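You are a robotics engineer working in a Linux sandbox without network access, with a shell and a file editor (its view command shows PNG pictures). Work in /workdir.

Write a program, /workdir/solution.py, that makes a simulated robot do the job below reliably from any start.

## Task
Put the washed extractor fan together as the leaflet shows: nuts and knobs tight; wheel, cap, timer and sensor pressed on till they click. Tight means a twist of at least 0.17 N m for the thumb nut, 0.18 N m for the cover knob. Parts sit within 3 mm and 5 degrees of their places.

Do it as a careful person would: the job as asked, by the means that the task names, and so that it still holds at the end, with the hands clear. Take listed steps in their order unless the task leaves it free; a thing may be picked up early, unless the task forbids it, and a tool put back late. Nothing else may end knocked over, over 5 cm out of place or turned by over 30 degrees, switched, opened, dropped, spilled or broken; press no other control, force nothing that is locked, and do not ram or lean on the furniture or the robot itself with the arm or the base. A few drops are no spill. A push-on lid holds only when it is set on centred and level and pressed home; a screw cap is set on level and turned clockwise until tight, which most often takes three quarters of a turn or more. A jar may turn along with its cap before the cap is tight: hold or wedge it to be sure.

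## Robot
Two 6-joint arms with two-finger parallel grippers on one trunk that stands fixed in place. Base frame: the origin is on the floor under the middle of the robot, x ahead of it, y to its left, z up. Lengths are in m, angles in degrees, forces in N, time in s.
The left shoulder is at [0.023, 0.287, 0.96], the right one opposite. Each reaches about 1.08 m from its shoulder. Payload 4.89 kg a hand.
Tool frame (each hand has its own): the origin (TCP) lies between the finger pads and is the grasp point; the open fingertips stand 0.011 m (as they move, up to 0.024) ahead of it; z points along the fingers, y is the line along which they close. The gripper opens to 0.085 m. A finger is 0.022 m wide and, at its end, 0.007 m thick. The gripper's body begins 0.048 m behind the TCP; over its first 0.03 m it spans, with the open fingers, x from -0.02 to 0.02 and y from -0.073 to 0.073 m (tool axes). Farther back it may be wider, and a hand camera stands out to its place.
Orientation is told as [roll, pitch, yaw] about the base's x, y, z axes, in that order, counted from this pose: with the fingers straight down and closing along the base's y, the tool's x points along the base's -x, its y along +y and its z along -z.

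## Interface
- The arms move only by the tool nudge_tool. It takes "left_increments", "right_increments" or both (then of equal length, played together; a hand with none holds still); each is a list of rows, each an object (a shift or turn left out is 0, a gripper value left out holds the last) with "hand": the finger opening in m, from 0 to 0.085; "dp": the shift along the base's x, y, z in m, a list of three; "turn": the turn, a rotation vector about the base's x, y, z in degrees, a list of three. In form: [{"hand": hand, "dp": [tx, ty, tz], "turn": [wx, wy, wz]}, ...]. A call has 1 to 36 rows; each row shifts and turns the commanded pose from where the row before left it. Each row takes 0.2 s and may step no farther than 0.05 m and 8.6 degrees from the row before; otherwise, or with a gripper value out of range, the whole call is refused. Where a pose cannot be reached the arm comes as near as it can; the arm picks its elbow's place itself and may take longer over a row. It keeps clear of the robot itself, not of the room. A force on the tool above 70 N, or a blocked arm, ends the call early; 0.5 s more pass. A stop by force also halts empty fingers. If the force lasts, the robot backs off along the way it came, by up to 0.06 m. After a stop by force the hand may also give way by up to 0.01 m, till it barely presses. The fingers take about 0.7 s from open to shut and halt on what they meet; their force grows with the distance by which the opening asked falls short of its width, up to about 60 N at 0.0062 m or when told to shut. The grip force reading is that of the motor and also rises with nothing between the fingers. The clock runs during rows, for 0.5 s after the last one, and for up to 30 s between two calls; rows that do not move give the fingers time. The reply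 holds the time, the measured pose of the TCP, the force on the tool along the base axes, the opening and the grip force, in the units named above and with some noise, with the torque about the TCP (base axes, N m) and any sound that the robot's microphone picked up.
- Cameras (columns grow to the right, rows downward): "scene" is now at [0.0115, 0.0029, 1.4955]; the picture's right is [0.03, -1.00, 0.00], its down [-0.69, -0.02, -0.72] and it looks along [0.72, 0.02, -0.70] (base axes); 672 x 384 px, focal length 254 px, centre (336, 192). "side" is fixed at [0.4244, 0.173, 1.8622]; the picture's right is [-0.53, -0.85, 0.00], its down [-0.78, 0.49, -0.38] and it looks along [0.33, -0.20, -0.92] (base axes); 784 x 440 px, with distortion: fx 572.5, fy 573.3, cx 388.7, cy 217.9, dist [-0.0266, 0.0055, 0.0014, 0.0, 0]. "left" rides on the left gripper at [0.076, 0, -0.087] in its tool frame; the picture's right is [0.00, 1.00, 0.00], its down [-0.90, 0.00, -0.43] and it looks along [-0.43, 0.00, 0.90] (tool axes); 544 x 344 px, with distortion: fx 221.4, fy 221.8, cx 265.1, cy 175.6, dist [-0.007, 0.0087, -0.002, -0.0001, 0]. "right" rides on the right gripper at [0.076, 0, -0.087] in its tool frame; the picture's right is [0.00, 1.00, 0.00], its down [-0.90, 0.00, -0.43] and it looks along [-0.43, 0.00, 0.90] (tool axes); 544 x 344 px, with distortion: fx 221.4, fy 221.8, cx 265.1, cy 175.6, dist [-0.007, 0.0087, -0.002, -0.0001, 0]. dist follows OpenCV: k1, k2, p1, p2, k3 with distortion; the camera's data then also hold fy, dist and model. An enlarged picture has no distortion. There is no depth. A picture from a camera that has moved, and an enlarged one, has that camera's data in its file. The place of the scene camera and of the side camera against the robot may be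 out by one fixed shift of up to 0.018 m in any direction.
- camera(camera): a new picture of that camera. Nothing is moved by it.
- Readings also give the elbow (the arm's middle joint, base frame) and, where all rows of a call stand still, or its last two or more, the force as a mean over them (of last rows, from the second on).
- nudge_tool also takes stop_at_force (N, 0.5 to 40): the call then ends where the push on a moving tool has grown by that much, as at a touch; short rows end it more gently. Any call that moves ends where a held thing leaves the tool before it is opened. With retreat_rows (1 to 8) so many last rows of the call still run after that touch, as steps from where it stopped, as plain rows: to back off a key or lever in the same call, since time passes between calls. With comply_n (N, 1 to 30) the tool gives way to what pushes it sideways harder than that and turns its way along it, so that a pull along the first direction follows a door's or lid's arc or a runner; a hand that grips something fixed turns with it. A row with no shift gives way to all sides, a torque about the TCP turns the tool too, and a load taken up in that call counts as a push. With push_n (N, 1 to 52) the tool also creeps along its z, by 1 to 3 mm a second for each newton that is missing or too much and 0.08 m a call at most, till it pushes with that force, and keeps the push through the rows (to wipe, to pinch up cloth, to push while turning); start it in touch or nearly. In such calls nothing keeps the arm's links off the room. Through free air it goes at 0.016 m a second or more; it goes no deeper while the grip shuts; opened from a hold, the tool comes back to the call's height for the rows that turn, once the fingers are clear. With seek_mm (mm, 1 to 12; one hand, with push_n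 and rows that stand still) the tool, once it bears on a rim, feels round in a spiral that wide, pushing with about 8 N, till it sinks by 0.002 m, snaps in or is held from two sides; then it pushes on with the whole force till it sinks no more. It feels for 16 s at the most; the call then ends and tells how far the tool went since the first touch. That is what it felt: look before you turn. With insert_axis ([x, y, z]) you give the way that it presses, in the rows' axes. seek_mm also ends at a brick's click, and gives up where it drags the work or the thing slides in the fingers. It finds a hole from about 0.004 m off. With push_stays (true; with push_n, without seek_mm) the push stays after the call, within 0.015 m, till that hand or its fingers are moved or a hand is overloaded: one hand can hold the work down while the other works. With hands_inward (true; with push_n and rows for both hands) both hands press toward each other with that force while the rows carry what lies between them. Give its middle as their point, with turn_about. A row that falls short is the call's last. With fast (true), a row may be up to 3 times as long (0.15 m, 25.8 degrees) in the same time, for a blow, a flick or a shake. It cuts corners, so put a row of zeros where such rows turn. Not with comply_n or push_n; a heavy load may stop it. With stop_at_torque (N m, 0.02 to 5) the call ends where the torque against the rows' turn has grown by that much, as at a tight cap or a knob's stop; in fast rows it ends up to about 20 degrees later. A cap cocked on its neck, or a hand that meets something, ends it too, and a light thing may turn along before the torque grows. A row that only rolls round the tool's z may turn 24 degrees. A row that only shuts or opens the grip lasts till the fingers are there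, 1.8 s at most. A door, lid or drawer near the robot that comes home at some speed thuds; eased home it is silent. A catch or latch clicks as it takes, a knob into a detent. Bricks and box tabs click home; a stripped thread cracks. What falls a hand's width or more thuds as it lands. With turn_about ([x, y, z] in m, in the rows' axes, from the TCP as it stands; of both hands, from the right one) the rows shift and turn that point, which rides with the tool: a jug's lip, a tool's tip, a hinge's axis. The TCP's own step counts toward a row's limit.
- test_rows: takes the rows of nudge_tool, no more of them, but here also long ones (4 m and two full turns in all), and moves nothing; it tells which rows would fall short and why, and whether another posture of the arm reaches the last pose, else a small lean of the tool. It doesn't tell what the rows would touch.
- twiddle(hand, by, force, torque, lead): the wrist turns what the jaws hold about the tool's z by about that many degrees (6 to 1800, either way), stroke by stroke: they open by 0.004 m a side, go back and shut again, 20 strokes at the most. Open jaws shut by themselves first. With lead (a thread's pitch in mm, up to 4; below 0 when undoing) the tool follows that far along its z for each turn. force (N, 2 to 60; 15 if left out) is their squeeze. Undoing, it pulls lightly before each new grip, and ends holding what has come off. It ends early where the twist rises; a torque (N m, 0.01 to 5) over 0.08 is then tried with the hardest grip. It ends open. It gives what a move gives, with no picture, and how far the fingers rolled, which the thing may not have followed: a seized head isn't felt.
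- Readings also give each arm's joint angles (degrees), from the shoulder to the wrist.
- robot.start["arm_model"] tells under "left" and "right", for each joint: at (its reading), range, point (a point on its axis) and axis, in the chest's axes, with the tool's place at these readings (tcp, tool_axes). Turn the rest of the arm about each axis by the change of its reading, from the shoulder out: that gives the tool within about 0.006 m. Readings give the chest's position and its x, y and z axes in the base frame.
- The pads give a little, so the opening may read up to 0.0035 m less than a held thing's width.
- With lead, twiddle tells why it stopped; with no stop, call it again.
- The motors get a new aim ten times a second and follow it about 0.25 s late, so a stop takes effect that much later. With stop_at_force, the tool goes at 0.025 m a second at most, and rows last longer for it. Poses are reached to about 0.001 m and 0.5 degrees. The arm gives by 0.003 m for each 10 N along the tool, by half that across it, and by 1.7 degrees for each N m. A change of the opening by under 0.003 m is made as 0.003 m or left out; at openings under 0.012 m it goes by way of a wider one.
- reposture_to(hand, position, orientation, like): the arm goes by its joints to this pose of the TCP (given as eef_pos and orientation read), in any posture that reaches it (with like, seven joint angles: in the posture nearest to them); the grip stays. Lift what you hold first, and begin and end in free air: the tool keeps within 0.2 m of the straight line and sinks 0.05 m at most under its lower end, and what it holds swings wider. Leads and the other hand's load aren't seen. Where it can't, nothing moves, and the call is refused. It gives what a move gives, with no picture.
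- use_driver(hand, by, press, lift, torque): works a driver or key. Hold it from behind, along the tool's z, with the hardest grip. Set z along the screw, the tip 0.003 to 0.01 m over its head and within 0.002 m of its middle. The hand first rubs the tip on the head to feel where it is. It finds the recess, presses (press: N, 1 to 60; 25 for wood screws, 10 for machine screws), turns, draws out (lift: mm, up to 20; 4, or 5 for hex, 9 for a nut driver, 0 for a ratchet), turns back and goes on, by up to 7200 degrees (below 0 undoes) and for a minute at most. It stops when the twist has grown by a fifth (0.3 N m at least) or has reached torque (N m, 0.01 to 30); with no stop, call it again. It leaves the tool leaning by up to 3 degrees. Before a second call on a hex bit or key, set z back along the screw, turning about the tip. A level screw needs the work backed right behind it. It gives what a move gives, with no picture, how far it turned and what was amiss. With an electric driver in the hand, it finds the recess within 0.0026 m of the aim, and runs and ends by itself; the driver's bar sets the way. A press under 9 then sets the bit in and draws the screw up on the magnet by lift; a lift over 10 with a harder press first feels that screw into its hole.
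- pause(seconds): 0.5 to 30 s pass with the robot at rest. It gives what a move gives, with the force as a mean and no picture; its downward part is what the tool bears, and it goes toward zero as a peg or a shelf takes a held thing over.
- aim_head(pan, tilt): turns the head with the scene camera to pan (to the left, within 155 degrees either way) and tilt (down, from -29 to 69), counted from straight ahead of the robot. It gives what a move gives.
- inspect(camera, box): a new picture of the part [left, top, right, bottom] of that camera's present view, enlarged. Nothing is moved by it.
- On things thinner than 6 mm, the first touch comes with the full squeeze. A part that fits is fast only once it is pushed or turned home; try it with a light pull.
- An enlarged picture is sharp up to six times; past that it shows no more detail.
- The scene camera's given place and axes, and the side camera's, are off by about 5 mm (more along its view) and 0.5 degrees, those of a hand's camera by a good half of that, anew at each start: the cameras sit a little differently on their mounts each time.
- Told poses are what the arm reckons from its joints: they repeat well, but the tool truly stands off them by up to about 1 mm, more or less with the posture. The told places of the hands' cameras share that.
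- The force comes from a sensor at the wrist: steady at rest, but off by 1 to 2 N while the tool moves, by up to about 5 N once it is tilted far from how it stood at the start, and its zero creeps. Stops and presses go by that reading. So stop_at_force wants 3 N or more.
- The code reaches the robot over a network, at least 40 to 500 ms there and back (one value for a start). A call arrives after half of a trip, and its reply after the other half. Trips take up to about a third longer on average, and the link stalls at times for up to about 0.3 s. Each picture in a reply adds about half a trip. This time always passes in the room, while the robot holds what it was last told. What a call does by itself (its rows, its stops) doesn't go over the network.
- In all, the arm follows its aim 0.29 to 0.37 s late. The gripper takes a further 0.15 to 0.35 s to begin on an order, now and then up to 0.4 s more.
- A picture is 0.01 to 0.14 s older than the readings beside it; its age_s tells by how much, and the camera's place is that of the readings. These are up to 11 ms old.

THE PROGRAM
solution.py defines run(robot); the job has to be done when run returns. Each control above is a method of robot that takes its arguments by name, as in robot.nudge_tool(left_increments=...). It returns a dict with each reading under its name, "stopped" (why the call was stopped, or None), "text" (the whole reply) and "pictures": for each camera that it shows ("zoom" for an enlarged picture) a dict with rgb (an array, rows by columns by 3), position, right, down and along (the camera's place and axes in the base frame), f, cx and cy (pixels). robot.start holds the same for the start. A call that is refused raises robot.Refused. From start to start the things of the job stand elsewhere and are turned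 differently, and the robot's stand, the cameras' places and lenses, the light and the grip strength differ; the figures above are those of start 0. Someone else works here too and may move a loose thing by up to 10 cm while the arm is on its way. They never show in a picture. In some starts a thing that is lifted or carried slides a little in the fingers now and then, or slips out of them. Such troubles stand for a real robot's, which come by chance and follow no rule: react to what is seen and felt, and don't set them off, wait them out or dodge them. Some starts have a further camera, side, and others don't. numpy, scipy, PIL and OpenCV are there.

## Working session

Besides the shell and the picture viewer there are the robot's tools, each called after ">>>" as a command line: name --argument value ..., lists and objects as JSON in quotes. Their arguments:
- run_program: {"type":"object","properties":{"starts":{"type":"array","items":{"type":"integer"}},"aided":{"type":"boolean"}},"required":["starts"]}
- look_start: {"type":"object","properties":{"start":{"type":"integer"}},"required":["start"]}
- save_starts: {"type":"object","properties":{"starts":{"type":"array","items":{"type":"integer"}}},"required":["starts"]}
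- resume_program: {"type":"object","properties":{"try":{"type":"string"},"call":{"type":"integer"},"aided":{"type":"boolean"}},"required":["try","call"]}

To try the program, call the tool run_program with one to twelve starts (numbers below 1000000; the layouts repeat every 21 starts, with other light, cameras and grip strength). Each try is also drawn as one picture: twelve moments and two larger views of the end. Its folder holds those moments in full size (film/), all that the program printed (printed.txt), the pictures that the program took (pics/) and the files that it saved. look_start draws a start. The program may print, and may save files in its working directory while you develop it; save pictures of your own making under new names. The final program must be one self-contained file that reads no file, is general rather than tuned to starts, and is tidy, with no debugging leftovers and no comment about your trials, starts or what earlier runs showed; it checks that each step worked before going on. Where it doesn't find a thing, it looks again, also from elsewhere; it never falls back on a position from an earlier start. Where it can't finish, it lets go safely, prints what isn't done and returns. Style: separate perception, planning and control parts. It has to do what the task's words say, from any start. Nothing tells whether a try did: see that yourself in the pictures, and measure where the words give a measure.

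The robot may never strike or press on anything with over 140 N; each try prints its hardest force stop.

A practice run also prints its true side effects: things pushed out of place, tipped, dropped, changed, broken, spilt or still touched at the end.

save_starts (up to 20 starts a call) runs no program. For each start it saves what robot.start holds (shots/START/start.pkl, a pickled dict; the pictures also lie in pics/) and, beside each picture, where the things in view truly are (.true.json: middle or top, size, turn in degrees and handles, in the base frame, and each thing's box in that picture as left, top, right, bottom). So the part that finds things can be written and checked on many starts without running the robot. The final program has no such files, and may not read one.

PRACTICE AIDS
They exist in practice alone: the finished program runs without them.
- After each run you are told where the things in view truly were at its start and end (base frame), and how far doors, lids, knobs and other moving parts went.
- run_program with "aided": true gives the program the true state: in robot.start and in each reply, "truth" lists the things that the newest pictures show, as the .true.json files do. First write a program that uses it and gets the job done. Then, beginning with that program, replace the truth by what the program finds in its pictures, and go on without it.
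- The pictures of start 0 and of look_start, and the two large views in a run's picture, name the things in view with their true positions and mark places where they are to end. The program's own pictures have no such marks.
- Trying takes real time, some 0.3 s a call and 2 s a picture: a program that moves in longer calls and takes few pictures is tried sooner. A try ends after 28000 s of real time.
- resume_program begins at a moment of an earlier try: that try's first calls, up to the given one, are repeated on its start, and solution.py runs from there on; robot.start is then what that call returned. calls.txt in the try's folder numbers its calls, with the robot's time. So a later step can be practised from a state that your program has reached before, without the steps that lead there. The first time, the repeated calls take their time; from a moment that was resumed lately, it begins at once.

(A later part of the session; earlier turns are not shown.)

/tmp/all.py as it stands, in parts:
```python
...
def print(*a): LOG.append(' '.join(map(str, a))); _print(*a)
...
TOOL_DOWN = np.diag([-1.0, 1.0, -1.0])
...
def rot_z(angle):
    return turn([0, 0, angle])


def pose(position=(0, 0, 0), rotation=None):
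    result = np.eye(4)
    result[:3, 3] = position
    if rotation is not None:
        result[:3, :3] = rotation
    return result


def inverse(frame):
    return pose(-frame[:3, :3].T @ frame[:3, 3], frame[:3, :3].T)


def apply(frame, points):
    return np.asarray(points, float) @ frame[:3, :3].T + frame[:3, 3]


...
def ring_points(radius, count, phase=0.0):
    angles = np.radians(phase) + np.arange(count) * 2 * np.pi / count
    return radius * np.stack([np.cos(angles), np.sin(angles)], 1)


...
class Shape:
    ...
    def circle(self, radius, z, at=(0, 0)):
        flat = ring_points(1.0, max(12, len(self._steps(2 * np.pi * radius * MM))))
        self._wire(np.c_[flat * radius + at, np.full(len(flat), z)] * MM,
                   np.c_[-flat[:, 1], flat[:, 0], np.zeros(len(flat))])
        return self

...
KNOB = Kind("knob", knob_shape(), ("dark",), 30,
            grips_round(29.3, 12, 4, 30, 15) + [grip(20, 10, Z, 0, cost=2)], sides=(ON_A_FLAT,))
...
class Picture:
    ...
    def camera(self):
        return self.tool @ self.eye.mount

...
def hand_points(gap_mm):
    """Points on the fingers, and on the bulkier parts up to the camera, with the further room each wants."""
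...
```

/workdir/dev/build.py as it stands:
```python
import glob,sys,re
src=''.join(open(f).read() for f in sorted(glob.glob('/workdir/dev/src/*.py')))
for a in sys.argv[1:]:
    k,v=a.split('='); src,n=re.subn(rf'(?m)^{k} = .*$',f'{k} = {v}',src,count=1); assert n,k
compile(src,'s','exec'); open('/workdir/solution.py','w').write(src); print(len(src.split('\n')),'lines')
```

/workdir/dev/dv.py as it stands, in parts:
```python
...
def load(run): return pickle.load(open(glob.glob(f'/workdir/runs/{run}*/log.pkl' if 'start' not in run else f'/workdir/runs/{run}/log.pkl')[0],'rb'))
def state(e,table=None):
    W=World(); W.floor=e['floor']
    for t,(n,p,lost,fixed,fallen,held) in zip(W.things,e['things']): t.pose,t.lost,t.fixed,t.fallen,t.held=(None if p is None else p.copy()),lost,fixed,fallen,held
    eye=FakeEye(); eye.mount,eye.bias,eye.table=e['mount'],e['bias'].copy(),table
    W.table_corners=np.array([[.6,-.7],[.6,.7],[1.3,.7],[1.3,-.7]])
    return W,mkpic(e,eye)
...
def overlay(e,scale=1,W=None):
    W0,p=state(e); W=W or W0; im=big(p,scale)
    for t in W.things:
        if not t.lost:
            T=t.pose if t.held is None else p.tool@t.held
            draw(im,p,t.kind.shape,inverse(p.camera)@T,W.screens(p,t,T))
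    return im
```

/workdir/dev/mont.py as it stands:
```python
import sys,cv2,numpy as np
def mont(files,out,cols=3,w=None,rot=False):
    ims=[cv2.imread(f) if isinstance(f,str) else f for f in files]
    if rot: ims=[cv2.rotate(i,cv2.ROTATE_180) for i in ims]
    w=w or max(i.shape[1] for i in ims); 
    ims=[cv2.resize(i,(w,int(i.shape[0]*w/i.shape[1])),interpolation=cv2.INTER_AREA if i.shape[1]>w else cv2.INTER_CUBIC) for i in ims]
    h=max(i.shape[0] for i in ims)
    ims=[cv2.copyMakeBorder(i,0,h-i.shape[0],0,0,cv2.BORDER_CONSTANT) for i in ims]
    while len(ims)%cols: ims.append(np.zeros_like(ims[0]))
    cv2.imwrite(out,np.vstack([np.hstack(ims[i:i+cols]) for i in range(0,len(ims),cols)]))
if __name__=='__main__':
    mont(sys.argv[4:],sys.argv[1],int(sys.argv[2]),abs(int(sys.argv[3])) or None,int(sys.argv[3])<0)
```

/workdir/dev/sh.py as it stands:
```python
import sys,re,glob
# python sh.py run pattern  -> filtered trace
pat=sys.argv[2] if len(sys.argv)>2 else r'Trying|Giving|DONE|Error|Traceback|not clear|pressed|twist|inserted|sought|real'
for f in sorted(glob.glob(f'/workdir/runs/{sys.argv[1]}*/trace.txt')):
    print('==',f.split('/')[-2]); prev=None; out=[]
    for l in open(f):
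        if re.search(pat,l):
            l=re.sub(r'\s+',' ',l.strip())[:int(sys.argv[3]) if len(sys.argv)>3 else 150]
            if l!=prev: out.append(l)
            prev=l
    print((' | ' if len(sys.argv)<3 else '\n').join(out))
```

>>> run_program --starts '[4,6,7,8,9,10,11,12,13,14]' --aided true

```text
start 4: the program ran to its end; ended at 823 s after 262 calls; force stops 0; side effects: none; picture: runs/022_start4/film.png
truly, at the start (base frame, m): fan motor middle [0.735, -0.402, 0.784], turned 133.0 degrees; filter cassette middle [0.827, -0.109, 0.765], turned -42.0 degrees; fan cover middle [0.909, 0.293, 0.798], turned 167.0 degrees; thumb nut middle [0.894, -0.33, 0.746], turned -148.0 degrees; thumb nut middle [0.718, -0.287, 0.746], turned 129.0 degrees; blower wheel middle [0.924, -0.215, 0.756], turned 143.0 degrees; shaft cap middle [0.739, -0.103, 0.746], turned 120.0 degrees; timer module middle [0.676, 0.063, 0.753], turned 50.0 degrees; humidity sensor middle [1.012, -0.064, 0.749], turned -67.0 degrees; cover knob middle [0.695, 0.297, 0.75], turned 101.0 degrees; cover knob middle [0.689, 0.236, 0.75], turned -39.0 degrees
truly, at the end (base frame, m): fan motor middle [0.816, 0.066, 0.808], turned 91.0 degrees; filter cassette middle [0.827, -0.109, 0.765], turned -42.0 degrees; fan cover middle [0.909, 0.293, 0.798], turned 167.0 degrees; thumb nut middle [0.773, 0.066, 0.803], turned -128.0 degrees; thumb nut middle [0.857, 0.066, 0.803], turned 151.0 degrees; blower wheel middle [0.816, 0.066, 0.829], turned 174.0 degrees; shaft cap middle [0.816, 0.066, 0.851], turned 136.0 degrees; timer module middle [0.676, 0.063, 0.753], turned 50.0 degrees; humidity sensor middle [1.015, 0.023, 0.749], turned 15.0 degrees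; cover knob middle [0.695, 0.297, 0.75], turned 101.0 degrees; cover knob middle [0.689, 0.236, 0.75], turned -39.0 degrees
Trying again: the sensor is not where it was
Trying again: there is no room for the fingers round the sensor
Trying again: there is no room for the fingers round the sensor
Trying again: there is no room for the fingers round the sensor
Trying again: there is no room for the fingers round the sensor
Giving up: there is no room for the fingers round the sensor. Not fitted: sensor, timer, filter, cover, knob, knob.
real 691 cpu 35

start 6: the program ran to its end; ended at 1357 s after 477 calls; force stops 0; side effects: none; picture: runs/022_start6/film.png
truly, at the start (base frame, m): fan motor middle [0.913, 0.004, 0.784], turned -2.0 degrees; filter cassette middle [0.683, -0.271, 0.765], turned -60.0 degrees; fan cover middle [0.791, 0.294, 0.798], turned 98.0 degrees; thumb nut middle [0.63, 0.029, 0.746], turned -177.0 degrees; thumb nut middle [0.923, -0.079, 0.746], turned 6.0 degrees; blower wheel middle [0.644, -0.149, 0.756], turned 123.0 degrees; shaft cap middle [0.744, -0.179, 0.746], turned 169.0 degrees; timer module middle [0.819, -0.305, 0.753], turned -169.0 degrees; humidity sensor middle [0.622, -0.295, 0.749], turned -74.0 degrees; cover knob middle [0.624, 0.217, 0.75], turned 170.0 degrees; cover knob middle [0.662, 0.377, 0.75], turned -98.0 degrees
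truly, at the end (base frame, m): fan motor middle [0.766, 0.015, 0.808], turned 90.0 degrees; filter cassette middle [0.727, -0.052, 0.789], turned 90.0 degrees; fan cover middle [0.765, 0.001, 0.822], turned 90.0 degrees; thumb nut middle [0.723, 0.016, 0.803], turned -178.0 degrees; thumb nut middle [0.807, 0.016, 0.803], turned -17.0 degrees; blower wheel middle [0.766, 0.015, 0.829], turned 139.0 degrees; shaft cap middle [0.766, 0.015, 0.851], turned 169.0 degrees; timer module middle [0.815, -0.06, 0.781], turned -90.0 degrees; humidity sensor middle [0.817, 0.078, 0.781], turned -148.0 degrees; cover knob middle [0.765, 0.092, 0.873], turned 143.0 degrees; cover knob middle [0.765, -0.092, 0.873], turned -166.0 degrees
Trying again: the sensor is not where it was
Trying again: the cover is not where it was
Trying again: the knob is not where it was
real 1077 cpu 47

start 7: the program ran to its end; ended at 1320 s after 473 calls; force stops 0; side effects: none; picture: runs/022_start7/film.png
truly, at the start (base frame, m): fan motor middle [0.733, -0.49, 0.784], turned 0.0 degrees; filter cassette middle [0.597, -0.376, 0.765], turned -21.0 degrees; fan cover middle [0.849, 0.216, 0.798], turned -177.0 degrees; thumb nut middle [0.642, -0.205, 0.746], turned -6.0 degrees; thumb nut middle [0.667, -0.262, 0.746], turned -96.0 degrees; blower wheel middle [0.726, -0.359, 0.756], turned -100.0 degrees; shaft cap middle [0.607, -0.146, 0.746], turned -14.0 degrees; timer module middle [0.816, -0.248, 0.753], turned -94.0 degrees; humidity sensor middle [0.883, -0.193, 0.749], turned 97.0 degrees; cover knob middle [0.643, 0.281, 0.75], turned -119.0 degrees; cover knob middle [0.754, 0.087, 0.75], turned 8.0 degrees
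truly, at the end (base frame, m): fan motor middle [0.765, -0.034, 0.808], turned 90.0 degrees; filter cassette middle [0.727, -0.102, 0.789], turned 90.0 degrees; fan cover middle [0.765, -0.049, 0.822], turned 90.0 degrees; thumb nut middle [0.807, -0.034, 0.803], turned -19.0 degrees; thumb nut middle [0.723, -0.034, 0.803], turned -128.0 degrees; blower wheel middle [0.765, -0.034, 0.829], turned -84.0 degrees; shaft cap middle [0.765, -0.034, 0.851], turned -14.0 degrees; timer module middle [0.815, -0.11, 0.781], turned -89.0 degrees; humidity sensor middle [0.817, 0.028, 0.781], turned -59.0 degrees; cover knob middle [0.765, -0.142, 0.873], turned -175.0 degrees; cover knob middle [0.765, 0.042, 0.873], turned 79.0 degrees
Trying again: the fingers met something on their way to the knob
Trying again: the fingers met something on their way to the knob
Trying again: the fingers met something on their way to the knob
Trying again: the fingers met something on their way to the knob
real 1078 cpu 56

start 8: the program ran to its end; ended at 1388 s after 475 calls; force stops 0; side effects: none; picture: runs/022_start8/film.png
truly, at the start (base frame, m): fan motor middle [0.906, -0.032, 0.784], turned -142.0 degrees; filter cassette middle [0.822, -0.227, 0.765], turned -62.0 degrees; fan cover middle [0.88, 0.334, 0.798], turned 89.0 degrees; thumb nut middle [0.781, -0.133, 0.746], turned -15.0 degrees; thumb nut middle [0.714, -0.281, 0.746], turned -14.0 degrees; blower wheel middle [0.593, -0.305, 0.756], turned -19.0 degrees; shaft cap middle [0.699, -0.342, 0.746], turned -162.0 degrees; timer module middle [0.718, -0.122, 0.753], turned 112.0 degrees; humidity sensor middle [0.606, 0.158, 0.749], turned -170.0 degrees; cover knob middle [0.678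, 0.202, 0.75], turned -166.0 degrees; cover knob middle [0.695, 0.256, 0.75], turned 105.0 degrees
truly, at the end (base frame, m): fan motor middle [0.766, 0.066, 0.808], turned -89.0 degrees; filter cassette middle [0.728, -0.002, 0.789], turned 90.0 degrees; fan cover middle [0.765, 0.05, 0.822], turned -90.0 degrees; thumb nut middle [0.807, 0.066, 0.803], turned -2.0 degrees; thumb nut middle [0.723, 0.066, 0.803], turned -13.0 degrees; blower wheel middle [0.766, 0.066, 0.829], turned 16.0 degrees; shaft cap middle [0.766, 0.066, 0.851], turned -131.0 degrees; timer module middle [0.815, -0.01, 0.781], turned 90.0 degrees; humidity sensor middle [0.817, 0.128, 0.781], turned 151.0 degrees; cover knob middle [0.765, 0.142, 0.873], turned -173.0 degrees; cover knob middle [0.765, -0.042, 0.873], turned 41.0 degrees
real 1134 cpu 59

start 9: the program ran to its end; ended at 1555 s after 490 calls; force stops 0; side effects: none; picture: runs/022_start9/film.png
truly, at the start (base frame, m): fan motor middle [0.687, -0.226, 0.784], turned 172.0 degrees; filter cassette middle [0.689, -0.342, 0.765], turned 123.0 degrees; fan cover middle [0.877, 0.296, 0.798], turned -91.0 degrees; thumb nut middle [0.894, 0.091, 0.746], turned -43.0 degrees; thumb nut middle [0.719, -0.402, 0.746], turned -24.0 degrees; blower wheel middle [0.867, -0.239, 0.756], turned -17.0 degrees; shaft cap middle [0.609, -0.021, 0.746], turned 113.0 degrees; timer module middle [0.742, -0.11, 0.753], turned 95.0 degrees; humidity sensor middle [0.617, -0.069, 0.749], turned 179.0 degrees; cover knob middle [0.708, 0.207, 0.75], turned 76.0 degrees; cover knob middle [0.734, 0.366, 0.75], turned 121.0 degrees
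truly, at the end (base frame, m): fan motor middle [0.764, 0.067, 0.808], turned -90.0 degrees; filter cassette middle [0.727, -0.002, 0.789], turned -90.0 degrees; fan cover middle [0.765, 0.048, 0.822], turned 89.0 degrees; thumb nut middle [0.807, 0.066, 0.803], turned -47.0 degrees; thumb nut middle [0.723, 0.066, 0.803], turned -23.0 degrees; blower wheel middle [0.764, 0.067, 0.829], turned 13.0 degrees; shaft cap middle [0.764, 0.067, 0.851], turned -143.0 degrees; timer module middle [0.815, -0.01, 0.781], turned -90.0 degrees; humidity sensor middle [0.817, 0.128, 0.781], turned 71.0 degrees; cover knob middle [0.765, -0.042, 0.873], turned 76.0 degrees; cover knob middle [0.765, 0.142, 0.873], turned 76.0 degrees
real 1223 cpu 56

start 10: the program ran to its end; ended at 1510 s after 541 calls; force stops 1, the hardest at 70 N; side effects: none; picture: runs/022_start10/film.png
truly, at the start (base frame, m): fan motor middle [0.959, -0.228, 0.784], turned -13.0 degrees; filter cassette middle [0.744, -0.375, 0.765], turned -109.0 degrees; fan cover middle [0.84, 0.271, 0.798], turned -18.0 degrees; thumb nut middle [0.918, 0.002, 0.746], turned -134.0 degrees; thumb nut middle [0.686, -0.338, 0.746], turned -180.0 degrees; blower wheel middle [0.722, -0.215, 0.756], turned 147.0 degrees; shaft cap middle [0.758, -0.438, 0.746], turned 40.0 degrees; timer module middle [0.621, 0.016, 0.753], turned 17.0 degrees; humidity sensor middle [0.696, -0.478, 0.749], turned -105.0 degrees; cover knob middle [0.616, 0.156, 0.75], turned 4.0 degrees; cover knob middle [0.645, 0.224, 0.75], turned 23.0 degrees
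truly, at the end (base frame, m): fan motor middle [0.766, 0.016, 0.808], turned 90.0 degrees; filter cassette middle [0.727, -0.052, 0.789], turned -90.0 degrees; fan cover middle [0.765, 0.001, 0.822], turned -90.0 degrees; thumb nut middle [0.807, 0.016, 0.803], turned -138.0 degrees; thumb nut middle [0.723, 0.016, 0.803], turned -160.0 degrees; blower wheel middle [0.766, 0.016, 0.829], turned 162.0 degrees; shaft cap middle [0.766, 0.016, 0.851], turned 100.0 degrees; timer module middle [0.815, -0.06, 0.781], turned 90.0 degrees; humidity sensor middle [0.817, 0.078, 0.781], turned -5.0 degrees; cover knob middle [0.765, 0.092, 0.873], turned -15.0 degrees; cover knob middle [0.765, -0.092, 0.873], turned -24.0 degrees
Trying again: something slipped from the right hand
Trying again: something slipped from the right hand
Trying again: something slipped from the right hand
real 1186 cpu 80

start 11: the program ran to its end; ended at 1336 s after 467 calls; force stops 0; side effects: none; picture: runs/022_start11/film.png
truly, at the start (base frame, m): fan motor middle [0.882, -0.151, 0.784], turned -79.0 degrees; filter cassette middle [0.89, -0.431, 0.765], turned 20.0 degrees; fan cover middle [0.876, 0.214, 0.798], turned -29.0 degrees; thumb nut middle [0.648, -0.367, 0.746], turned 131.0 degrees; thumb nut middle [0.661, 0.037, 0.746], turned 96.0 degrees; blower wheel middle [0.773, -0.296, 0.756], turned 32.0 degrees; shaft cap middle [0.639, -0.182, 0.746], turned -162.0 degrees; timer module middle [0.906, -0.069, 0.753], turned -116.0 degrees; humidity sensor middle [0.698, -0.169, 0.749], turned -115.0 degrees; cover knob middle [0.701, 0.356, 0.75], turned -177.0 degrees; cover knob middle [0.679, 0.266, 0.75], turned 145.0 degrees
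truly, at the end (base frame, m): fan motor middle [0.765, 0.017, 0.808], turned -90.0 degrees; filter cassette middle [0.727, -0.052, 0.789], turned 90.0 degrees; fan cover middle [0.765, 0.001, 0.822], turned -90.0 degrees; thumb nut middle [0.723, 0.016, 0.803], turned 135.0 degrees; thumb nut middle [0.807, 0.016, 0.803], turned 73.0 degrees; blower wheel middle [0.765, 0.017, 0.829], turned 47.0 degrees; shaft cap middle [0.765, 0.017, 0.851], turned -147.0 degrees; timer module middle [0.815, -0.06, 0.781], turned -89.0 degrees; humidity sensor middle [0.817, 0.078, 0.781], turned 61.0 degrees; cover knob middle [0.765, -0.092, 0.873], turned 114.0 degrees; cover knob middle [0.765, 0.092, 0.873], turned 97.0 degrees
real 1076 cpu 49

start 12: the program ran to its end; ended at 1534 s after 477 calls; force stops 1, the hardest at 70 N; side effects: none; picture: runs/022_start12/film.png
truly, at the start (base frame, m): fan motor middle [0.907, -0.049, 0.784], turned 130.0 degrees; filter cassette middle [0.734, -0.426, 0.765], turned 155.0 degrees; fan cover middle [0.836, 0.367, 0.798], turned -80.0 degrees; thumb nut middle [0.593, 0.017, 0.746], turned -24.0 degrees; thumb nut middle [0.628, -0.267, 0.746], turned -7.0 degrees; blower wheel middle [0.913, -0.268, 0.756], turned -34.0 degrees; shaft cap middle [0.814, -0.316, 0.746], turned 76.0 degrees; timer module middle [0.767, -0.254, 0.753], turned 42.0 degrees; humidity sensor middle [0.629, -0.045, 0.749], turned 117.0 degrees; cover knob middle [0.692, -0.175, 0.75], turned -152.0 degrees; cover knob middle [0.624, 0.206, 0.75], turned 45.0 degrees
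truly, at the end (base frame, m): fan motor middle [0.765, 0.016, 0.808], turned 89.0 degrees; filter cassette middle [0.727, -0.052, 0.789], turned -90.0 degrees; fan cover middle [0.765, -0.001, 0.822], turned -90.0 degrees; thumb nut middle [0.807, 0.016, 0.803], turned -44.0 degrees; thumb nut middle [0.723, 0.016, 0.803], turned -11.0 degrees; blower wheel middle [0.765, 0.016, 0.829], turned -4.0 degrees; shaft cap middle [0.765, 0.016, 0.851], turned 106.0 degrees; timer module middle [0.815, -0.06, 0.781], turned -90.0 degrees; humidity sensor middle [0.817, 0.078, 0.781], turned 43.0 degrees; cover knob middle [0.765, 0.092, 0.873], turned -144.0 degrees; cover knob middle [0.765, -0.092, 0.873], turned 3.0 degrees
Trying again: something slipped from the left hand
Trying again: something slipped from the left hand
real 1184 cpu 55

start 13: the program ran to its end; ended at 1086 s after 413 calls; force stops 1, the hardest at 119 N; side effects: none; picture: runs/022_start13/film.png
truly, at the start (base frame, m): fan motor middle [0.95, -0.077, 0.784], turned 159.0 degrees; filter cassette middle [0.658, -0.094, 0.765], turned 59.0 degrees; fan cover middle [0.819, 0.425, 0.798], turned 163.0 degrees; thumb nut middle [0.605, -0.024, 0.746], turned 23.0 degrees; thumb nut middle [0.708, -0.321, 0.746], turned 165.0 degrees; blower wheel middle [0.899, -0.317, 0.756], turned -128.0 degrees; shaft cap middle [0.73, -0.169, 0.746], turned -108.0 degrees; timer module middle [0.899, 0.141, 0.753], turned -169.0 degrees; humidity sensor middle [0.876, -0.165, 0.749], turned -82.0 degrees; cover knob middle [0.728, 0.258, 0.75], turned 180.0 degrees; cover knob middle [0.633, 0.108, 0.75], turned -52.0 degrees
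truly, at the end (base frame, m): fan motor middle [0.765, 0.116, 0.808], turned 90.0 degrees; filter cassette middle [0.727, 0.048, 0.789], turned 90.0 degrees; fan cover middle [0.764, 0.1, 0.822], turned 90.0 degrees; thumb nut middle [0.807, 0.116, 0.803], turned 17.0 degrees; thumb nut middle [0.723, 0.116, 0.803], turned 155.0 degrees; blower wheel middle [0.765, 0.116, 0.829], turned -98.0 degrees; shaft cap middle [0.765, 0.116, 0.851], turned -94.0 degrees; timer module middle [0.815, 0.04, 0.781], turned 90.0 degrees; humidity sensor middle [0.817, 0.178, 0.781], turned -105.0 degrees; cover knob middle [0.728, 0.258, 0.75], turned 180.0 degrees; cover knob middle [0.633, 0.108, 0.75], turned -52.0 degrees
Trying again: the cover is not where it was
Trying again: the fingers met something on their way to the knob
Trying again: the fingers met something on their way to the knob
Trying again: the fingers met something on their way to the knob
Trying again: the fingers met something on their way to the knob
Trying again: the fingers met something on their way to the knob
Giving up: the fingers met something on their way to the knob. Not fitted: knob, knob.
real 889 cpu 48

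start 14: the program ran to its end; ended at 747 s after 235 calls; force stops 0; side effects: none; picture: runs/022_start14/film.png
truly, at the start (base frame, m): fan motor middle [0.749, -0.333, 0.784], turned 59.0 degrees; filter cassette middle [0.738, -0.515, 0.765], turned 44.0 degrees; fan cover middle [0.792, 0.238, 0.798], turned -13.0 degrees; thumb nut middle [0.916, -0.278, 0.746], turned 150.0 degrees; thumb nut middle [0.617, -0.353, 0.746], turned 45.0 degrees; blower wheel middle [0.915, -0.432, 0.756], turned 6.0 degrees; shaft cap middle [0.572, -0.296, 0.746], turned -107.0 degrees; timer module middle [0.619, -0.172, 0.753], turned -49.0 degrees; humidity sensor middle [0.654, -0.063, 0.749], turned -134.0 degrees; cover knob middle [0.673, 0.088, 0.75], turned -38.0 degrees; cover knob middle [0.604, -0.1, 0.75], turned -172.0 degrees
truly, at the end (base frame, m): fan motor middle [0.765, -0.084, 0.808], turned 90.0 degrees; filter cassette middle [0.738, -0.515, 0.765], turned 44.0 degrees; fan cover middle [0.792, 0.238, 0.798], turned -13.0 degrees; thumb nut middle [0.807, -0.084, 0.803], turned 133.0 degrees; thumb nut middle [0.723, -0.084, 0.803], turned 19.0 degrees; blower wheel middle [0.765, -0.084, 0.829], turned 36.0 degrees; shaft cap middle [0.765, -0.084, 0.851], turned -91.0 degrees; timer module middle [0.619, -0.172, 0.753], turned -49.0 degrees; humidity sensor middle [0.654, -0.063, 0.749], turned -134.0 degrees; cover knob middle [0.673, 0.088, 0.75], turned -38.0 degrees; cover knob middle [0.604, -0.1, 0.75], turned -172.0 degrees
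Trying again: there is no room for the fingers round the sensor
Trying again: there is no room for the fingers round the sensor
Trying again: there is no room for the fingers round the sensor
Trying again: there is no room for the fingers round the sensor
Trying again: there is no room for the fingers round the sensor
Giving up: there is no room for the fingers round the sensor. Not fitted: sensor, timer, filter, cover, knob, knob.
real 695 cpu 29
```

```bash
cd /workdir/dev; for k in 10 12 13; do echo "== $k"; grep -n -B4 -A3 -E 'above 70|force on the tool (was|rose|exceed)|too high|overload' ../runs/022_start$k/trace.txt | cut -c1-330 | head -14; done; grep -h 'stopped' ../runs/022_start1[023]/trace.txt | sed 's/.*stopped/stopped/' | sed 's/[0-9.]\+/N/g' | cut -c1-120 | sort | uniq -c
```

```text
== 10
== 12
== 13
     59 stopped in row N: 
      2 stopped in row N: it sank and bears again, or is held from two sides
      3 stopped in row N: the force on the tool passed its limit at N N (the readings are from after the stop)
      5 stopped in row N: the held thing left the tool
     10 stopped in row N: the torque grew by the amount asked
```

```bash
cd /workdir/dev; python sh.py 022_start13 '.' 210 | tail -32 | head -22;  python sh.py 022_start7 '.' 210 | grep -B3 'met something' | head -24
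```

```text
Trying again: the fingers met something on their way to the knob
[99] plan knob left cost 0.57 grasp [ 0. 0. 0. -75.32] to [0.7655 0.1908 0.8635] [ 0. 0. 0. -14.98] True
[99] left 1050.30 15 [0.7282 0.2564 0.9036] [ 0.3 0.1 -75.6] F [ 0.3 0.3 -0.7] T 0.02 gap 39.50 stops so far: 1, the hardest at 119 N
[100] confirm knob score 0.82 shown 1.00 support 0.71 share 0.64 moved [ 0.54 -0.02]
[101] measure knob support 0.87 share 0.64 moved [-0.35 0.2 ] turn 0.40
[101] plan knob left cost 0.57 grasp [ 0. 0. 0. -75.15] to [0.7655 0.1908 0.8635] [ 0. 0. 0. -14.98] True
[101] left 1054.40 14 [0.7288 0.2566 0.7923] [ 0.3 0. -75.1] F [0.1 0. 0.3] T 0.04 gap 39.50 stops so far: 1, the hardest at 119 N
[102] measure knob support 0.84 share 0.64 moved [-0.01 0.1 ] turn -0.05
[102] left 1056.40 8 {'stop_at_force': 5} [0.7291 0.2564 0.7798] [ -0.2 0. -75.1] F [0. 0.4 0.9] T 0.05 gap 39.50 stops so far: 1, the hardest at 119 N stopped in row 6:
Trying again: the fingers met something on their way to the knob
[102] plan knob left cost 0.57 grasp [ 0. 0. 0. -75.2] to [0.7655 0.1908 0.8635] [ 0. 0. 0. -14.98] True
[102] left 1060.30 15 [0.7284 0.2562 0.9033] [ -0.2 0.1 -75.1] F [-0.3 0.4 -0.6] T 0.05 gap 39.50 stops so far: 1, the hardest at 119 N
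[103] confirm knob score 0.81 shown 1.00 support 0.72 share 0.64 moved [ 0.23 -0.1 ]
[104] measure knob support 0.86 share 0.64 moved [-0.29 0.18] turn -0.01
[104] plan knob left cost 0.57 grasp [ 0. 0. 0. -75.37] to [0.7655 0.1908 0.8635] [ 0. 0. 0. -14.98] True
[104] left 1064.50 14 [0.7289 0.2562 0.7925] [ 0.3 0. -75.1] F [0.3 0.1 0.2] T 0.04 gap 39.50 stops so far: 1, the hardest at 119 N
[105] measure knob support 0.83 share 0.64 moved [ 0.15 -0.02] turn 0.08
[105] left 1066.50 8 {'stop_at_force': 5} [0.7288 0.2558 0.7795] [ 0.3 -0.1 -75.6] F [0.5 0.6 1. ] T 0.03 gap 39.50 stops so far: 1, the hardest at 119 N stopped in row 6:
Trying again: the fingers met something on their way to the knob
[105] plan knob left cost 0.57 grasp [ -0. -0. 0. -75.29] to [0.7655 0.1908 0.8635] [ 0. -0. 0. -14.98] True
[105] left 1070.40 15 [0.7287 0.2566 0.9034] [ -0.1 0.1 -75.1] F [ 0. 0.3 -0.2] T 0.02 gap 39.50 stops so far: 1, the hardest at 119 N
[106] confirm knob score 0.83 shown 1.00 support 0.72 share 0.64 moved [ 0.03 -0.05]
[86] plan knob left cost 3.77 grasp [ -9.93 1.21 0. -96.98] to [0.765 0.0414 0.8635] [ -2.58 -9.66 0. -14.93] True
[87] measure knob support 0.75 share 0.64 moved [-0.35 -0.01] turn 0.22
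[87] left 991.00 8 {'stop_at_force': 5} [0.7555 0.0923 0.7725] [ 0. -10.3 -96.9] F [ 0. -0.8 1.1] T -0.03 gap 39.30 stopped in row 8:
Trying again: the fingers met something on their way to the knob
--
[89] plan knob left cost 3.77 grasp [ -9.92 1.22 0. -97.02] to [0.765 0.0414 0.8635] [ -2.58 -9.66 0. -14.93] True
[90] measure knob support 0.80 share 0.64 moved [-0.11 -0.17] turn -0.09
[90] left 1004.20 8 {'stop_at_force': 5} [0.756 0.0926 0.7725] [ 0.4 -10.2 -96.9] F [ 0.3 -0.2 1.3] T -0.04 gap 39.30 stopped in row 8:
Trying again: the fingers met something on their way to the knob
--
[92] plan knob left cost 3.77 grasp [ -9.93 1.22 0. -97. ] to [0.765 0.0414 0.8635] [ -2.58 -9.66 0. -14.93] True
[93] measure knob support 0.78 share 0.64 moved [-0.33 -0.26] turn -0.66
[93] left 1020.10 8 {'stop_at_force': 5} [0.7557 0.0925 0.7728] [ 0. -10. -98.] F [ 0.1 -0.8 1.3] T -0.04 gap 39.30 stopped in row 8:
Trying again: the fingers met something on their way to the knob
--
[95] plan knob left cost 2.77 grasp [ -9.93 1.2 0. -96.89] to [0.765 0.0414 0.8635] [ -2.58 -9.66 0. -14.93] True
[96] measure knob support 0.82 share 0.64 moved [-0.13 -0.46] turn 0.06
[96] left 1032.70 8 {'stop_at_force': 5} [0.7542 0.0874 0.7737] [ -0.1 -10.2 -96.6] F [ 0. -0.7 1. ] T -0.02 gap 39.30 stopped in row 8:
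Trying again: the fingers met something on their way to the knob
```

```bash
cd /workdir/dev; for k in 10 12 13; do echo "== $k"; grep -B5 -A2 'passed its limit' ../runs/022_start$k/trace.txt | sed 's/  */ /g' | cut -c1-260; done; cat > t1.py <<'E'
from dv import *
ims=[]
for run,i in (('022_start13',102),('022_start13',101),('022_start7',87),('022_start7',86)):
    L=load(run); e=L[i]; W,p=state(e); im=overlay(e); ims.append(cv2.resize(np.clip((im/255.)**0.7*255,0,255).astype(np.uint8),(544,344)))
    print([ (t['name'],t['centre'],t['yaw'],t['tilt']) for t in e['truth'] if 'knob' in t['name']], [(t.pose[:3,3]) for t in W.things if t.kind is KNOB])
cv2.imwrite('/tmp/a.png',np.vstack([np.hstack(ims[i:i+2]) for i in (0,2)]))
E
python t1.py
```

```text
== 10
 [105] align [ 0.04 -0.24] support 0.72 evidence 46.95 bias [ 0.2494 -0.1042 -0.1 ]
 [105] right 1140.80 11 {'stop_at_force': 6} [ 0.8152 -0.0593 0.8136] [ 0. -0.4 89.8] F [-0.1 1.3 0.8] T 0.00 gap 26.00 stopped in row 8: 
[105] inserted to 7.68 off [-0.08 -0.04]
 [105] right 1153.20 10 {'stop_at_force': 4} [ 0.8154 -0.0588 0.8302] [-0.1 -0.1 0.1] F [-0.7 1.5 0.4] T 0.00 gap 16.80 stopped in row 7: 
 [105] right 1154.40 3 {'push_n': 18} [ 0.8155 -0.0588 0.8276] [ 0.1 -0.2 0.1] F [-4.6 -1.2 14.4] T 0.03 gap 16.80
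 [105] right 1155.80 3 {'push_n': 32} [ 0.8154 -0.0591 0.8225] [ 0.3 -0.1 0.1] F [-0.3 1. 0.6] T 0.00 gap 16.80 heard: snap stops so far: 1, the hardest at 70 N stopped in row 3: the force on the tool passed its limit at 70 N (the readings are from after the s
[105] pressed to -1.50 True
 [105] right 1157.00 3 [ 0.816 -0.059 0.8517] [ 0.4 -0.2 0.1] F [-0.6 1. -0.3] T -0.02 gap 16.80 stops so far: 1, the hardest at 70 N
== 12
 [72] align [1.09 0.54] support 0.75 evidence 55.46 bias [0.6788 0.1219 0.7 ]
 [72] right 1012.60 11 {'stop_at_force': 6} [ 0.8146 -0.0594 0.8131] [ 0.2 -0.4 89.7] F [0.6 0.2 0.2] T 0.02 gap 26.10 stopped in row 8: 
[72] inserted to 7.06 off [-0.16 -0.11]
 [72] right 1025.80 11 {'stop_at_force': 4} [ 0.8155 -0.0594 0.83 ] [-0.1 0. 0. ] F [0.7 0.9 0.8] T 0.02 gap 16.80 stopped in row 7: 
 [72] right 1027.50 3 {'push_n': 18} [ 0.8157 -0.0596 0.8271] [0. 0. 0.] F [-3.4 0.8 13.8] T 0.02 gap 16.80
 [72] right 1028.90 3 {'push_n': 32} [ 0.8156 -0.0599 0.8222] [-0.1 0.2 0. ] F [0.2 0.6 1.4] T 0.01 gap 16.80 heard: snap stops so far: 1, the hardest at 70 N stopped in row 3: the force on the tool passed its limit at 70 N (the readings are from after the sto
[72] pressed to -1.80 True
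 [72] right 1030.60 3 [ 0.8157 -0.0599 0.852 ] [-0.1 0. 0. ] F [ 0.6 1.3 -0.8] T -0.01 gap 16.80 stops so far: 1, the hardest at 70 N
== 13
 [74] left 886.10 11 {'stop_at_force': 6} [0.8157 0.0387 0.8126] [ -0.2 -0.1 -89.8] F [0.1 0.2 0.4] T 0.01 gap 26.00 stopped in row 7: 
[74] inserted to 8.42 off [ 0.27 -0.07]
 [74] left 897.80 11 {'stop_at_force': 4} [0.8155 0.039 0.8306] [-0.1 -0.1 0. ] F [-0.3 -0.3 0.7] T 0.04 gap 16.90 stopped in row 7: 
 [74] left 899.10 3 {'push_n': 18} [0.8155 0.0392 0.8276] [-0.1 -0.2 0. ] F [-3.1 1.9 13.9] T 0.06 gap 16.90
 [74] left 900.40 3 {'push_n': 32} [0.8156 0.039 0.8258] [-0.1 -0.2 0. ] F [-6.4 2.8 28.5] T 0.04 gap 17.20
 [74] left 901.50 3 {'push_n': 43} [0.8176 0.0381 0.8225] [ 0. -0.2 0. ] F [-1.3 0.6 2.8] T 0.04 gap 16.90 heard: snap stops so far: 1, the hardest at 119 N stopped in row 3: the force on the tool passed its limit at 119 N (the readings are from after the stop
[74] pressed to -1.50 True
 [74] left 902.90 3 [0.8174 0.0383 0.8507] [ 0. -0.3 0. ] F [-0.2 0.5 -0.7] T 0.01 gap 16.90 stops so far: 1, the hardest at 119 N
[('cover knob', [0.728, 0.258, 0.75], 180.0, 0), ('cover knob', [0.633, 0.108, 0.75], -52.0, 0)] [array([0.634, 0.107, 0.74 ]), array([0.729, 0.256, 0.74 ])]
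[('cover knob', [0.728, 0.258, 0.75], 180.0, 0), ('cover knob', [0.633, 0.108, 0.75], -52.0, 0)] [array([0.634, 0.107, 0.74 ]), array([0.729, 0.256, 0.74 ])]
[('cover knob', [0.643, 0.281, 0.75], -119.0, 0), ('cover knob', [0.754, 0.087, 0.75], 8.0, 0)] [array([0.754, 0.086, 0.74 ]), array([0.64, 0.28, 0.74])]
[('cover knob', [0.643, 0.281, 0.75], -119.0, 0), ('cover knob', [0.754, 0.087, 0.75], 8.0, 0)] [array([0.754, 0.086, 0.74 ]), array([0.64, 0.28, 0.74])]
```

View /tmp/a.png

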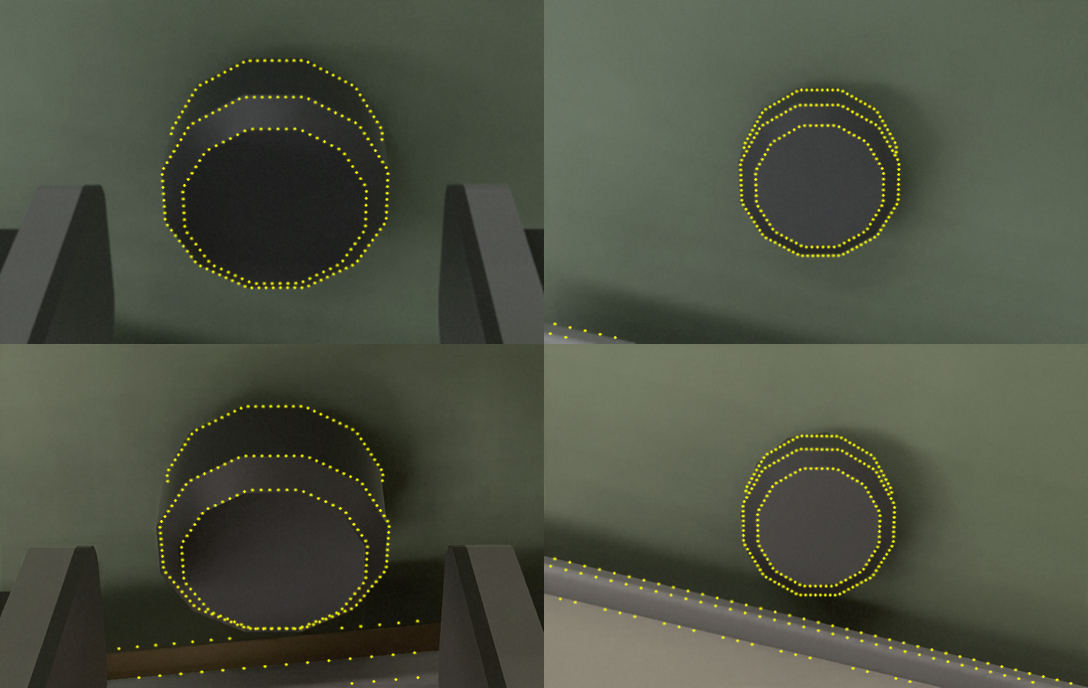

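```bash
cd /workdir/dev; ls ../runs/022_start13/film ../runs/022_start7/film | head -40; cat > t1.py <<'E'
from dv import *
from PIL import Image
st=pickle.load(open('/workdir/shots/0/start.pkl','rb'))
d=st['pictures']['scene']; im=cv2.resize(np.asarray(d['rgb'])[:,:,::-1],None,fx=4,fy=4,interpolation=cv2.INTER_CUBIC)
im=np.clip((im/255.)**0.6*255,0,255).astype(np.uint8)
C=pose(d['position'],np.array([d['right'],d['down'],d['along']]).T)
for h in ('left','right'):
    T=pose(st[h+'_eef_pos'],TOOL_DOWN)
    for z,r in ((-.084,.045),(-.11,.045),(-.145,.045),(-.18,.045)):
        P=apply(inverse(C)@T,np.c_[ring_points(r,36),np.full(36,z)])
        for q in (P[:,:2]/P[:,2:]*d['f']+[d['cx'],d['cy']])*4: cv2.circle(im,(int(q[0]),int(q[1])),1,(0,255,255),-1)
cv2.imwrite('/tmp/a.png',im[150:850,750:2150])
E
python t1.py
```

```text
../runs/022_start13/film:
00_0s.png
01_44s.png
02_82s.png
03_127s.png
04_188s.png
05_241s.png
06_353s.png
07_443s.png
08_622s.png
09_857s.png
10_951s.png
11_1086s.png

../runs/022_start7/film:
00_0s.png
01_38s.png
02_89s.png
03_132s.png
04_196s.png
05_287s.png
06_448s.png
07_633s.png
08_831s.png
09_972s.png
10_1145s.png
11_1320s.png
```

View /tmp/a.png

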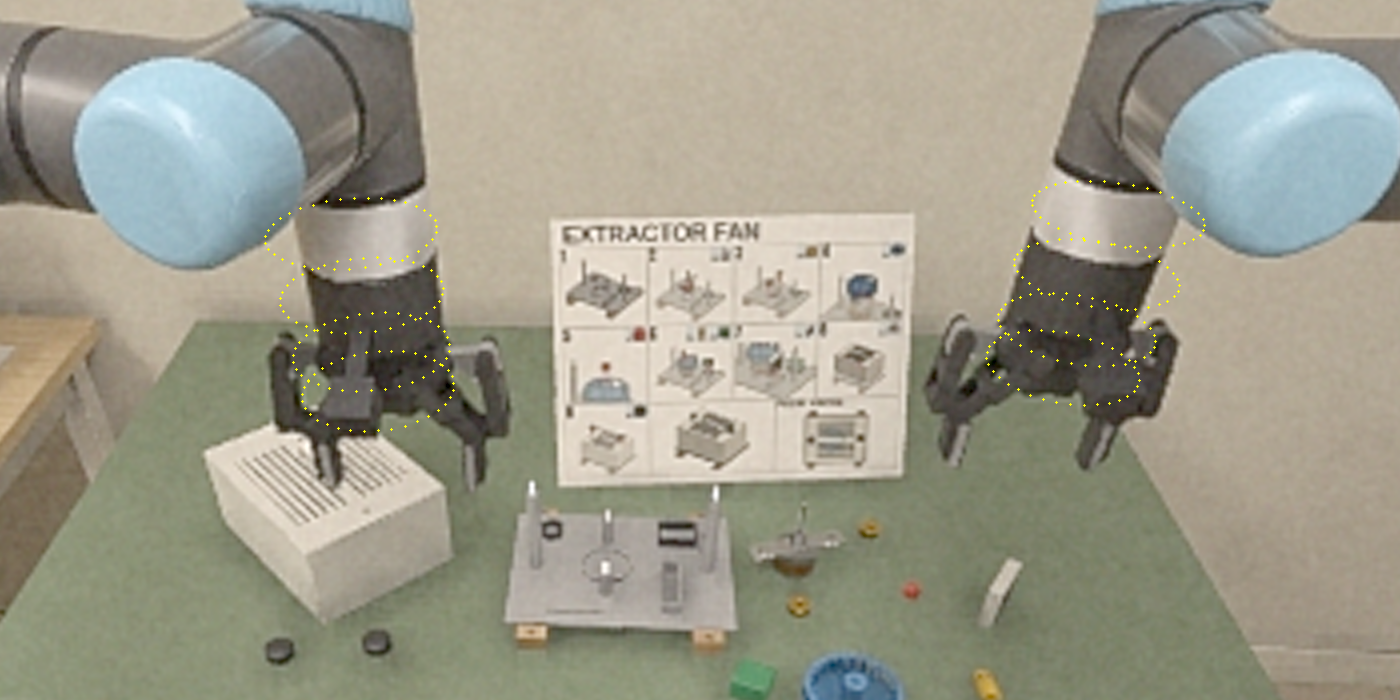

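```bash
cd /workdir/dev; python - <<'E'
import cv2,numpy as np
ims=[cv2.imread(f'/workdir/runs/022_start{k}/film/{n}.png') for k,n in ((13,'10_951s'),(7,'09_972s'),(7,'10_1145s'),(13,'09_857s'))]
print([i.shape for i in ims])
cv2.imwrite('/tmp/a.png',np.vstack([np.hstack(ims[:2]),np.hstack(ims[2:])]))
E
```

```text
[(400, 640, 3), (400, 640, 3), (400, 640, 3), (400, 640, 3)]
```

View /tmp/a.png

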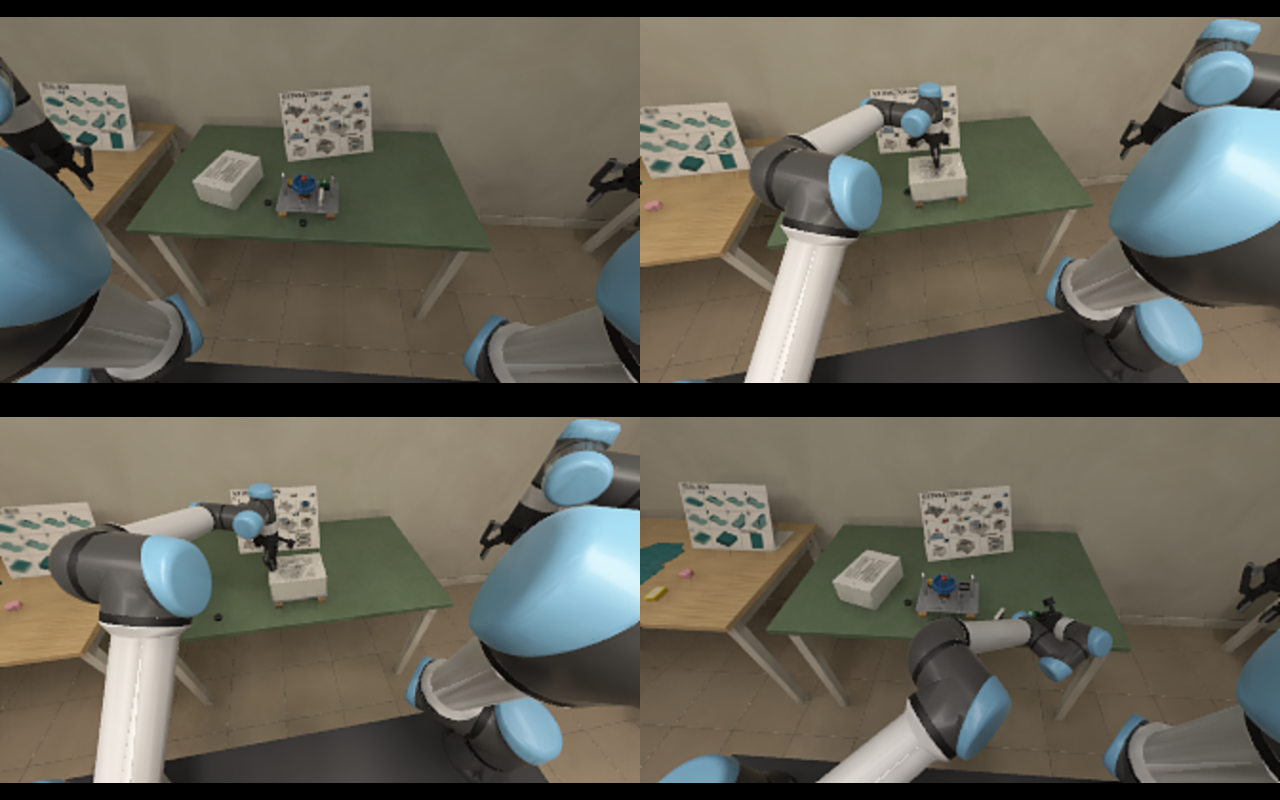

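```bash
cd /workdir; cat > solution.py <<'E'
import pickle, numpy as np
def run(robot):
    out=[]
    r=robot.nudge_tool(left_increments=[{"dp":[0.02,-0.01,0.02],"hand":0.04}]*10+[{}]*3)
    r=robot.aim_head(pan=0,tilt=20)
    for k in range(4):
        d=robot.camera(camera="scene")["pictures"]["scene"]
        c=np.array(r["left_eef_pos"])+[0,0,0.09]-d["position"]
        u=d["cx"]+d["f"]*(c@d["right"])/(c@d["along"]); v=d["cy"]+d["f"]*(c@d["down"])/(c@d["along"])
        z=robot.inspect(camera="scene",box=[int(u-84),int(v-48),int(u+84),int(v+48)])["pictures"]["zoom"]
        out.append((z,r["left_eef_pos"],r["left_orientation"]))
        if k<3:
            a=(-90,-60,240)[k]; n=int(abs(a)/7.5)
            r=robot.nudge_tool(left_increments=[{"turn":[0,0,a/n]}]*n+[{}]*3)
    pickle.dump(out,open("hand.pkl","wb"))
E
```

```text
(no output)
```

>>> run_program --starts '[0]' --aided true

```text
start 0: the program ran to its end; ended at 22 s after 13 calls; force stops 0; side effects: none; picture: runs/023_start0/film.png
truly, at the start (base frame, m): fan motor middle [0.851, -0.19, 0.784], turned -162.0 degrees; filter cassette middle [0.786, -0.395, 0.765], turned -123.0 degrees; fan cover middle [0.875, 0.325, 0.798], turned 43.0 degrees; thumb nut middle [0.777, -0.188, 0.746], turned 57.0 degrees; thumb nut middle [0.909, -0.283, 0.746], turned -103.0 degrees; blower wheel middle [0.651, -0.225, 0.756], turned 5.0 degrees; shaft cap middle [0.809, -0.313, 0.746], turned -147.0 degrees; timer module middle [0.662, -0.13, 0.753], turned 66.0 degrees; humidity sensor middle [0.669, -0.359, 0.749], turned 5.0 degrees; cover knob middle [0.688, 0.341, 0.75], turned -52.0 degrees; cover knob middle [0.703, 0.245, 0.75], turned 160.0 degrees
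truly, at the end (base frame, m): fan motor middle [0.851, -0.19, 0.784], turned -162.0 degrees; filter cassette middle [0.786, -0.395, 0.765], turned -123.0 degrees; fan cover middle [0.875, 0.325, 0.798], turned 43.0 degrees; thumb nut middle [0.777, -0.188, 0.746], turned 57.0 degrees; thumb nut middle [0.909, -0.283, 0.746], turned -103.0 degrees; blower wheel middle [0.651, -0.225, 0.756], turned 5.0 degrees; shaft cap middle [0.809, -0.313, 0.746], turned -147.0 degrees; timer module middle [0.662, -0.13, 0.753], turned 66.0 degrees; humidity sensor middle [0.669, -0.359, 0.749], turned 5.0 degrees; cover knob middle [0.688, 0.341, 0.75], turned -52.0 degrees; cover knob middle [0.703, 0.245, 0.75], turned 160.0 degrees
```

```bash
cd /workdir/dev; python build.py >/dev/null; cat > t1.py <<'E'
from dv import *
ims=[]
for d,p,o in pickle.load(open('/workdir/runs/023_start0/hand.pkl','rb')):
    im=cv2.resize(np.asarray(d['rgb'])[:,:,::-1],None,fx=2,fy=2,interpolation=cv2.INTER_CUBIC)
    im=np.clip((im/255.)**0.55*255,0,255).astype(np.uint8)
    C=pose(d['position'],np.array([d['right'],d['down'],d['along']]).T)
    T=pose(p,rot_z(o[2])@TOOL_DOWN)
    P=apply(inverse(C)@T,np.vstack([hand_points(40)[0][::3]]+[np.c_[ring_points(.045,24),np.full(24,z)] for z in (-.084,-.145)]))
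    for q in (P[:,:2]/P[:,2:]*d['f']+[d['cx'],d['cy']])*2: cv2.circle(im,(int(q[0]),int(q[1])),0,(0,255,255),-1)
    h,w=im.shape[:2]; ims.append(im[60:h-60,w//2-330:w//2+330])
cv2.imwrite('/tmp/a.png',np.vstack([np.hstack(ims[:2]),np.hstack(ims[2:])]))
E
python t1.py
```

```text
(no output)
```

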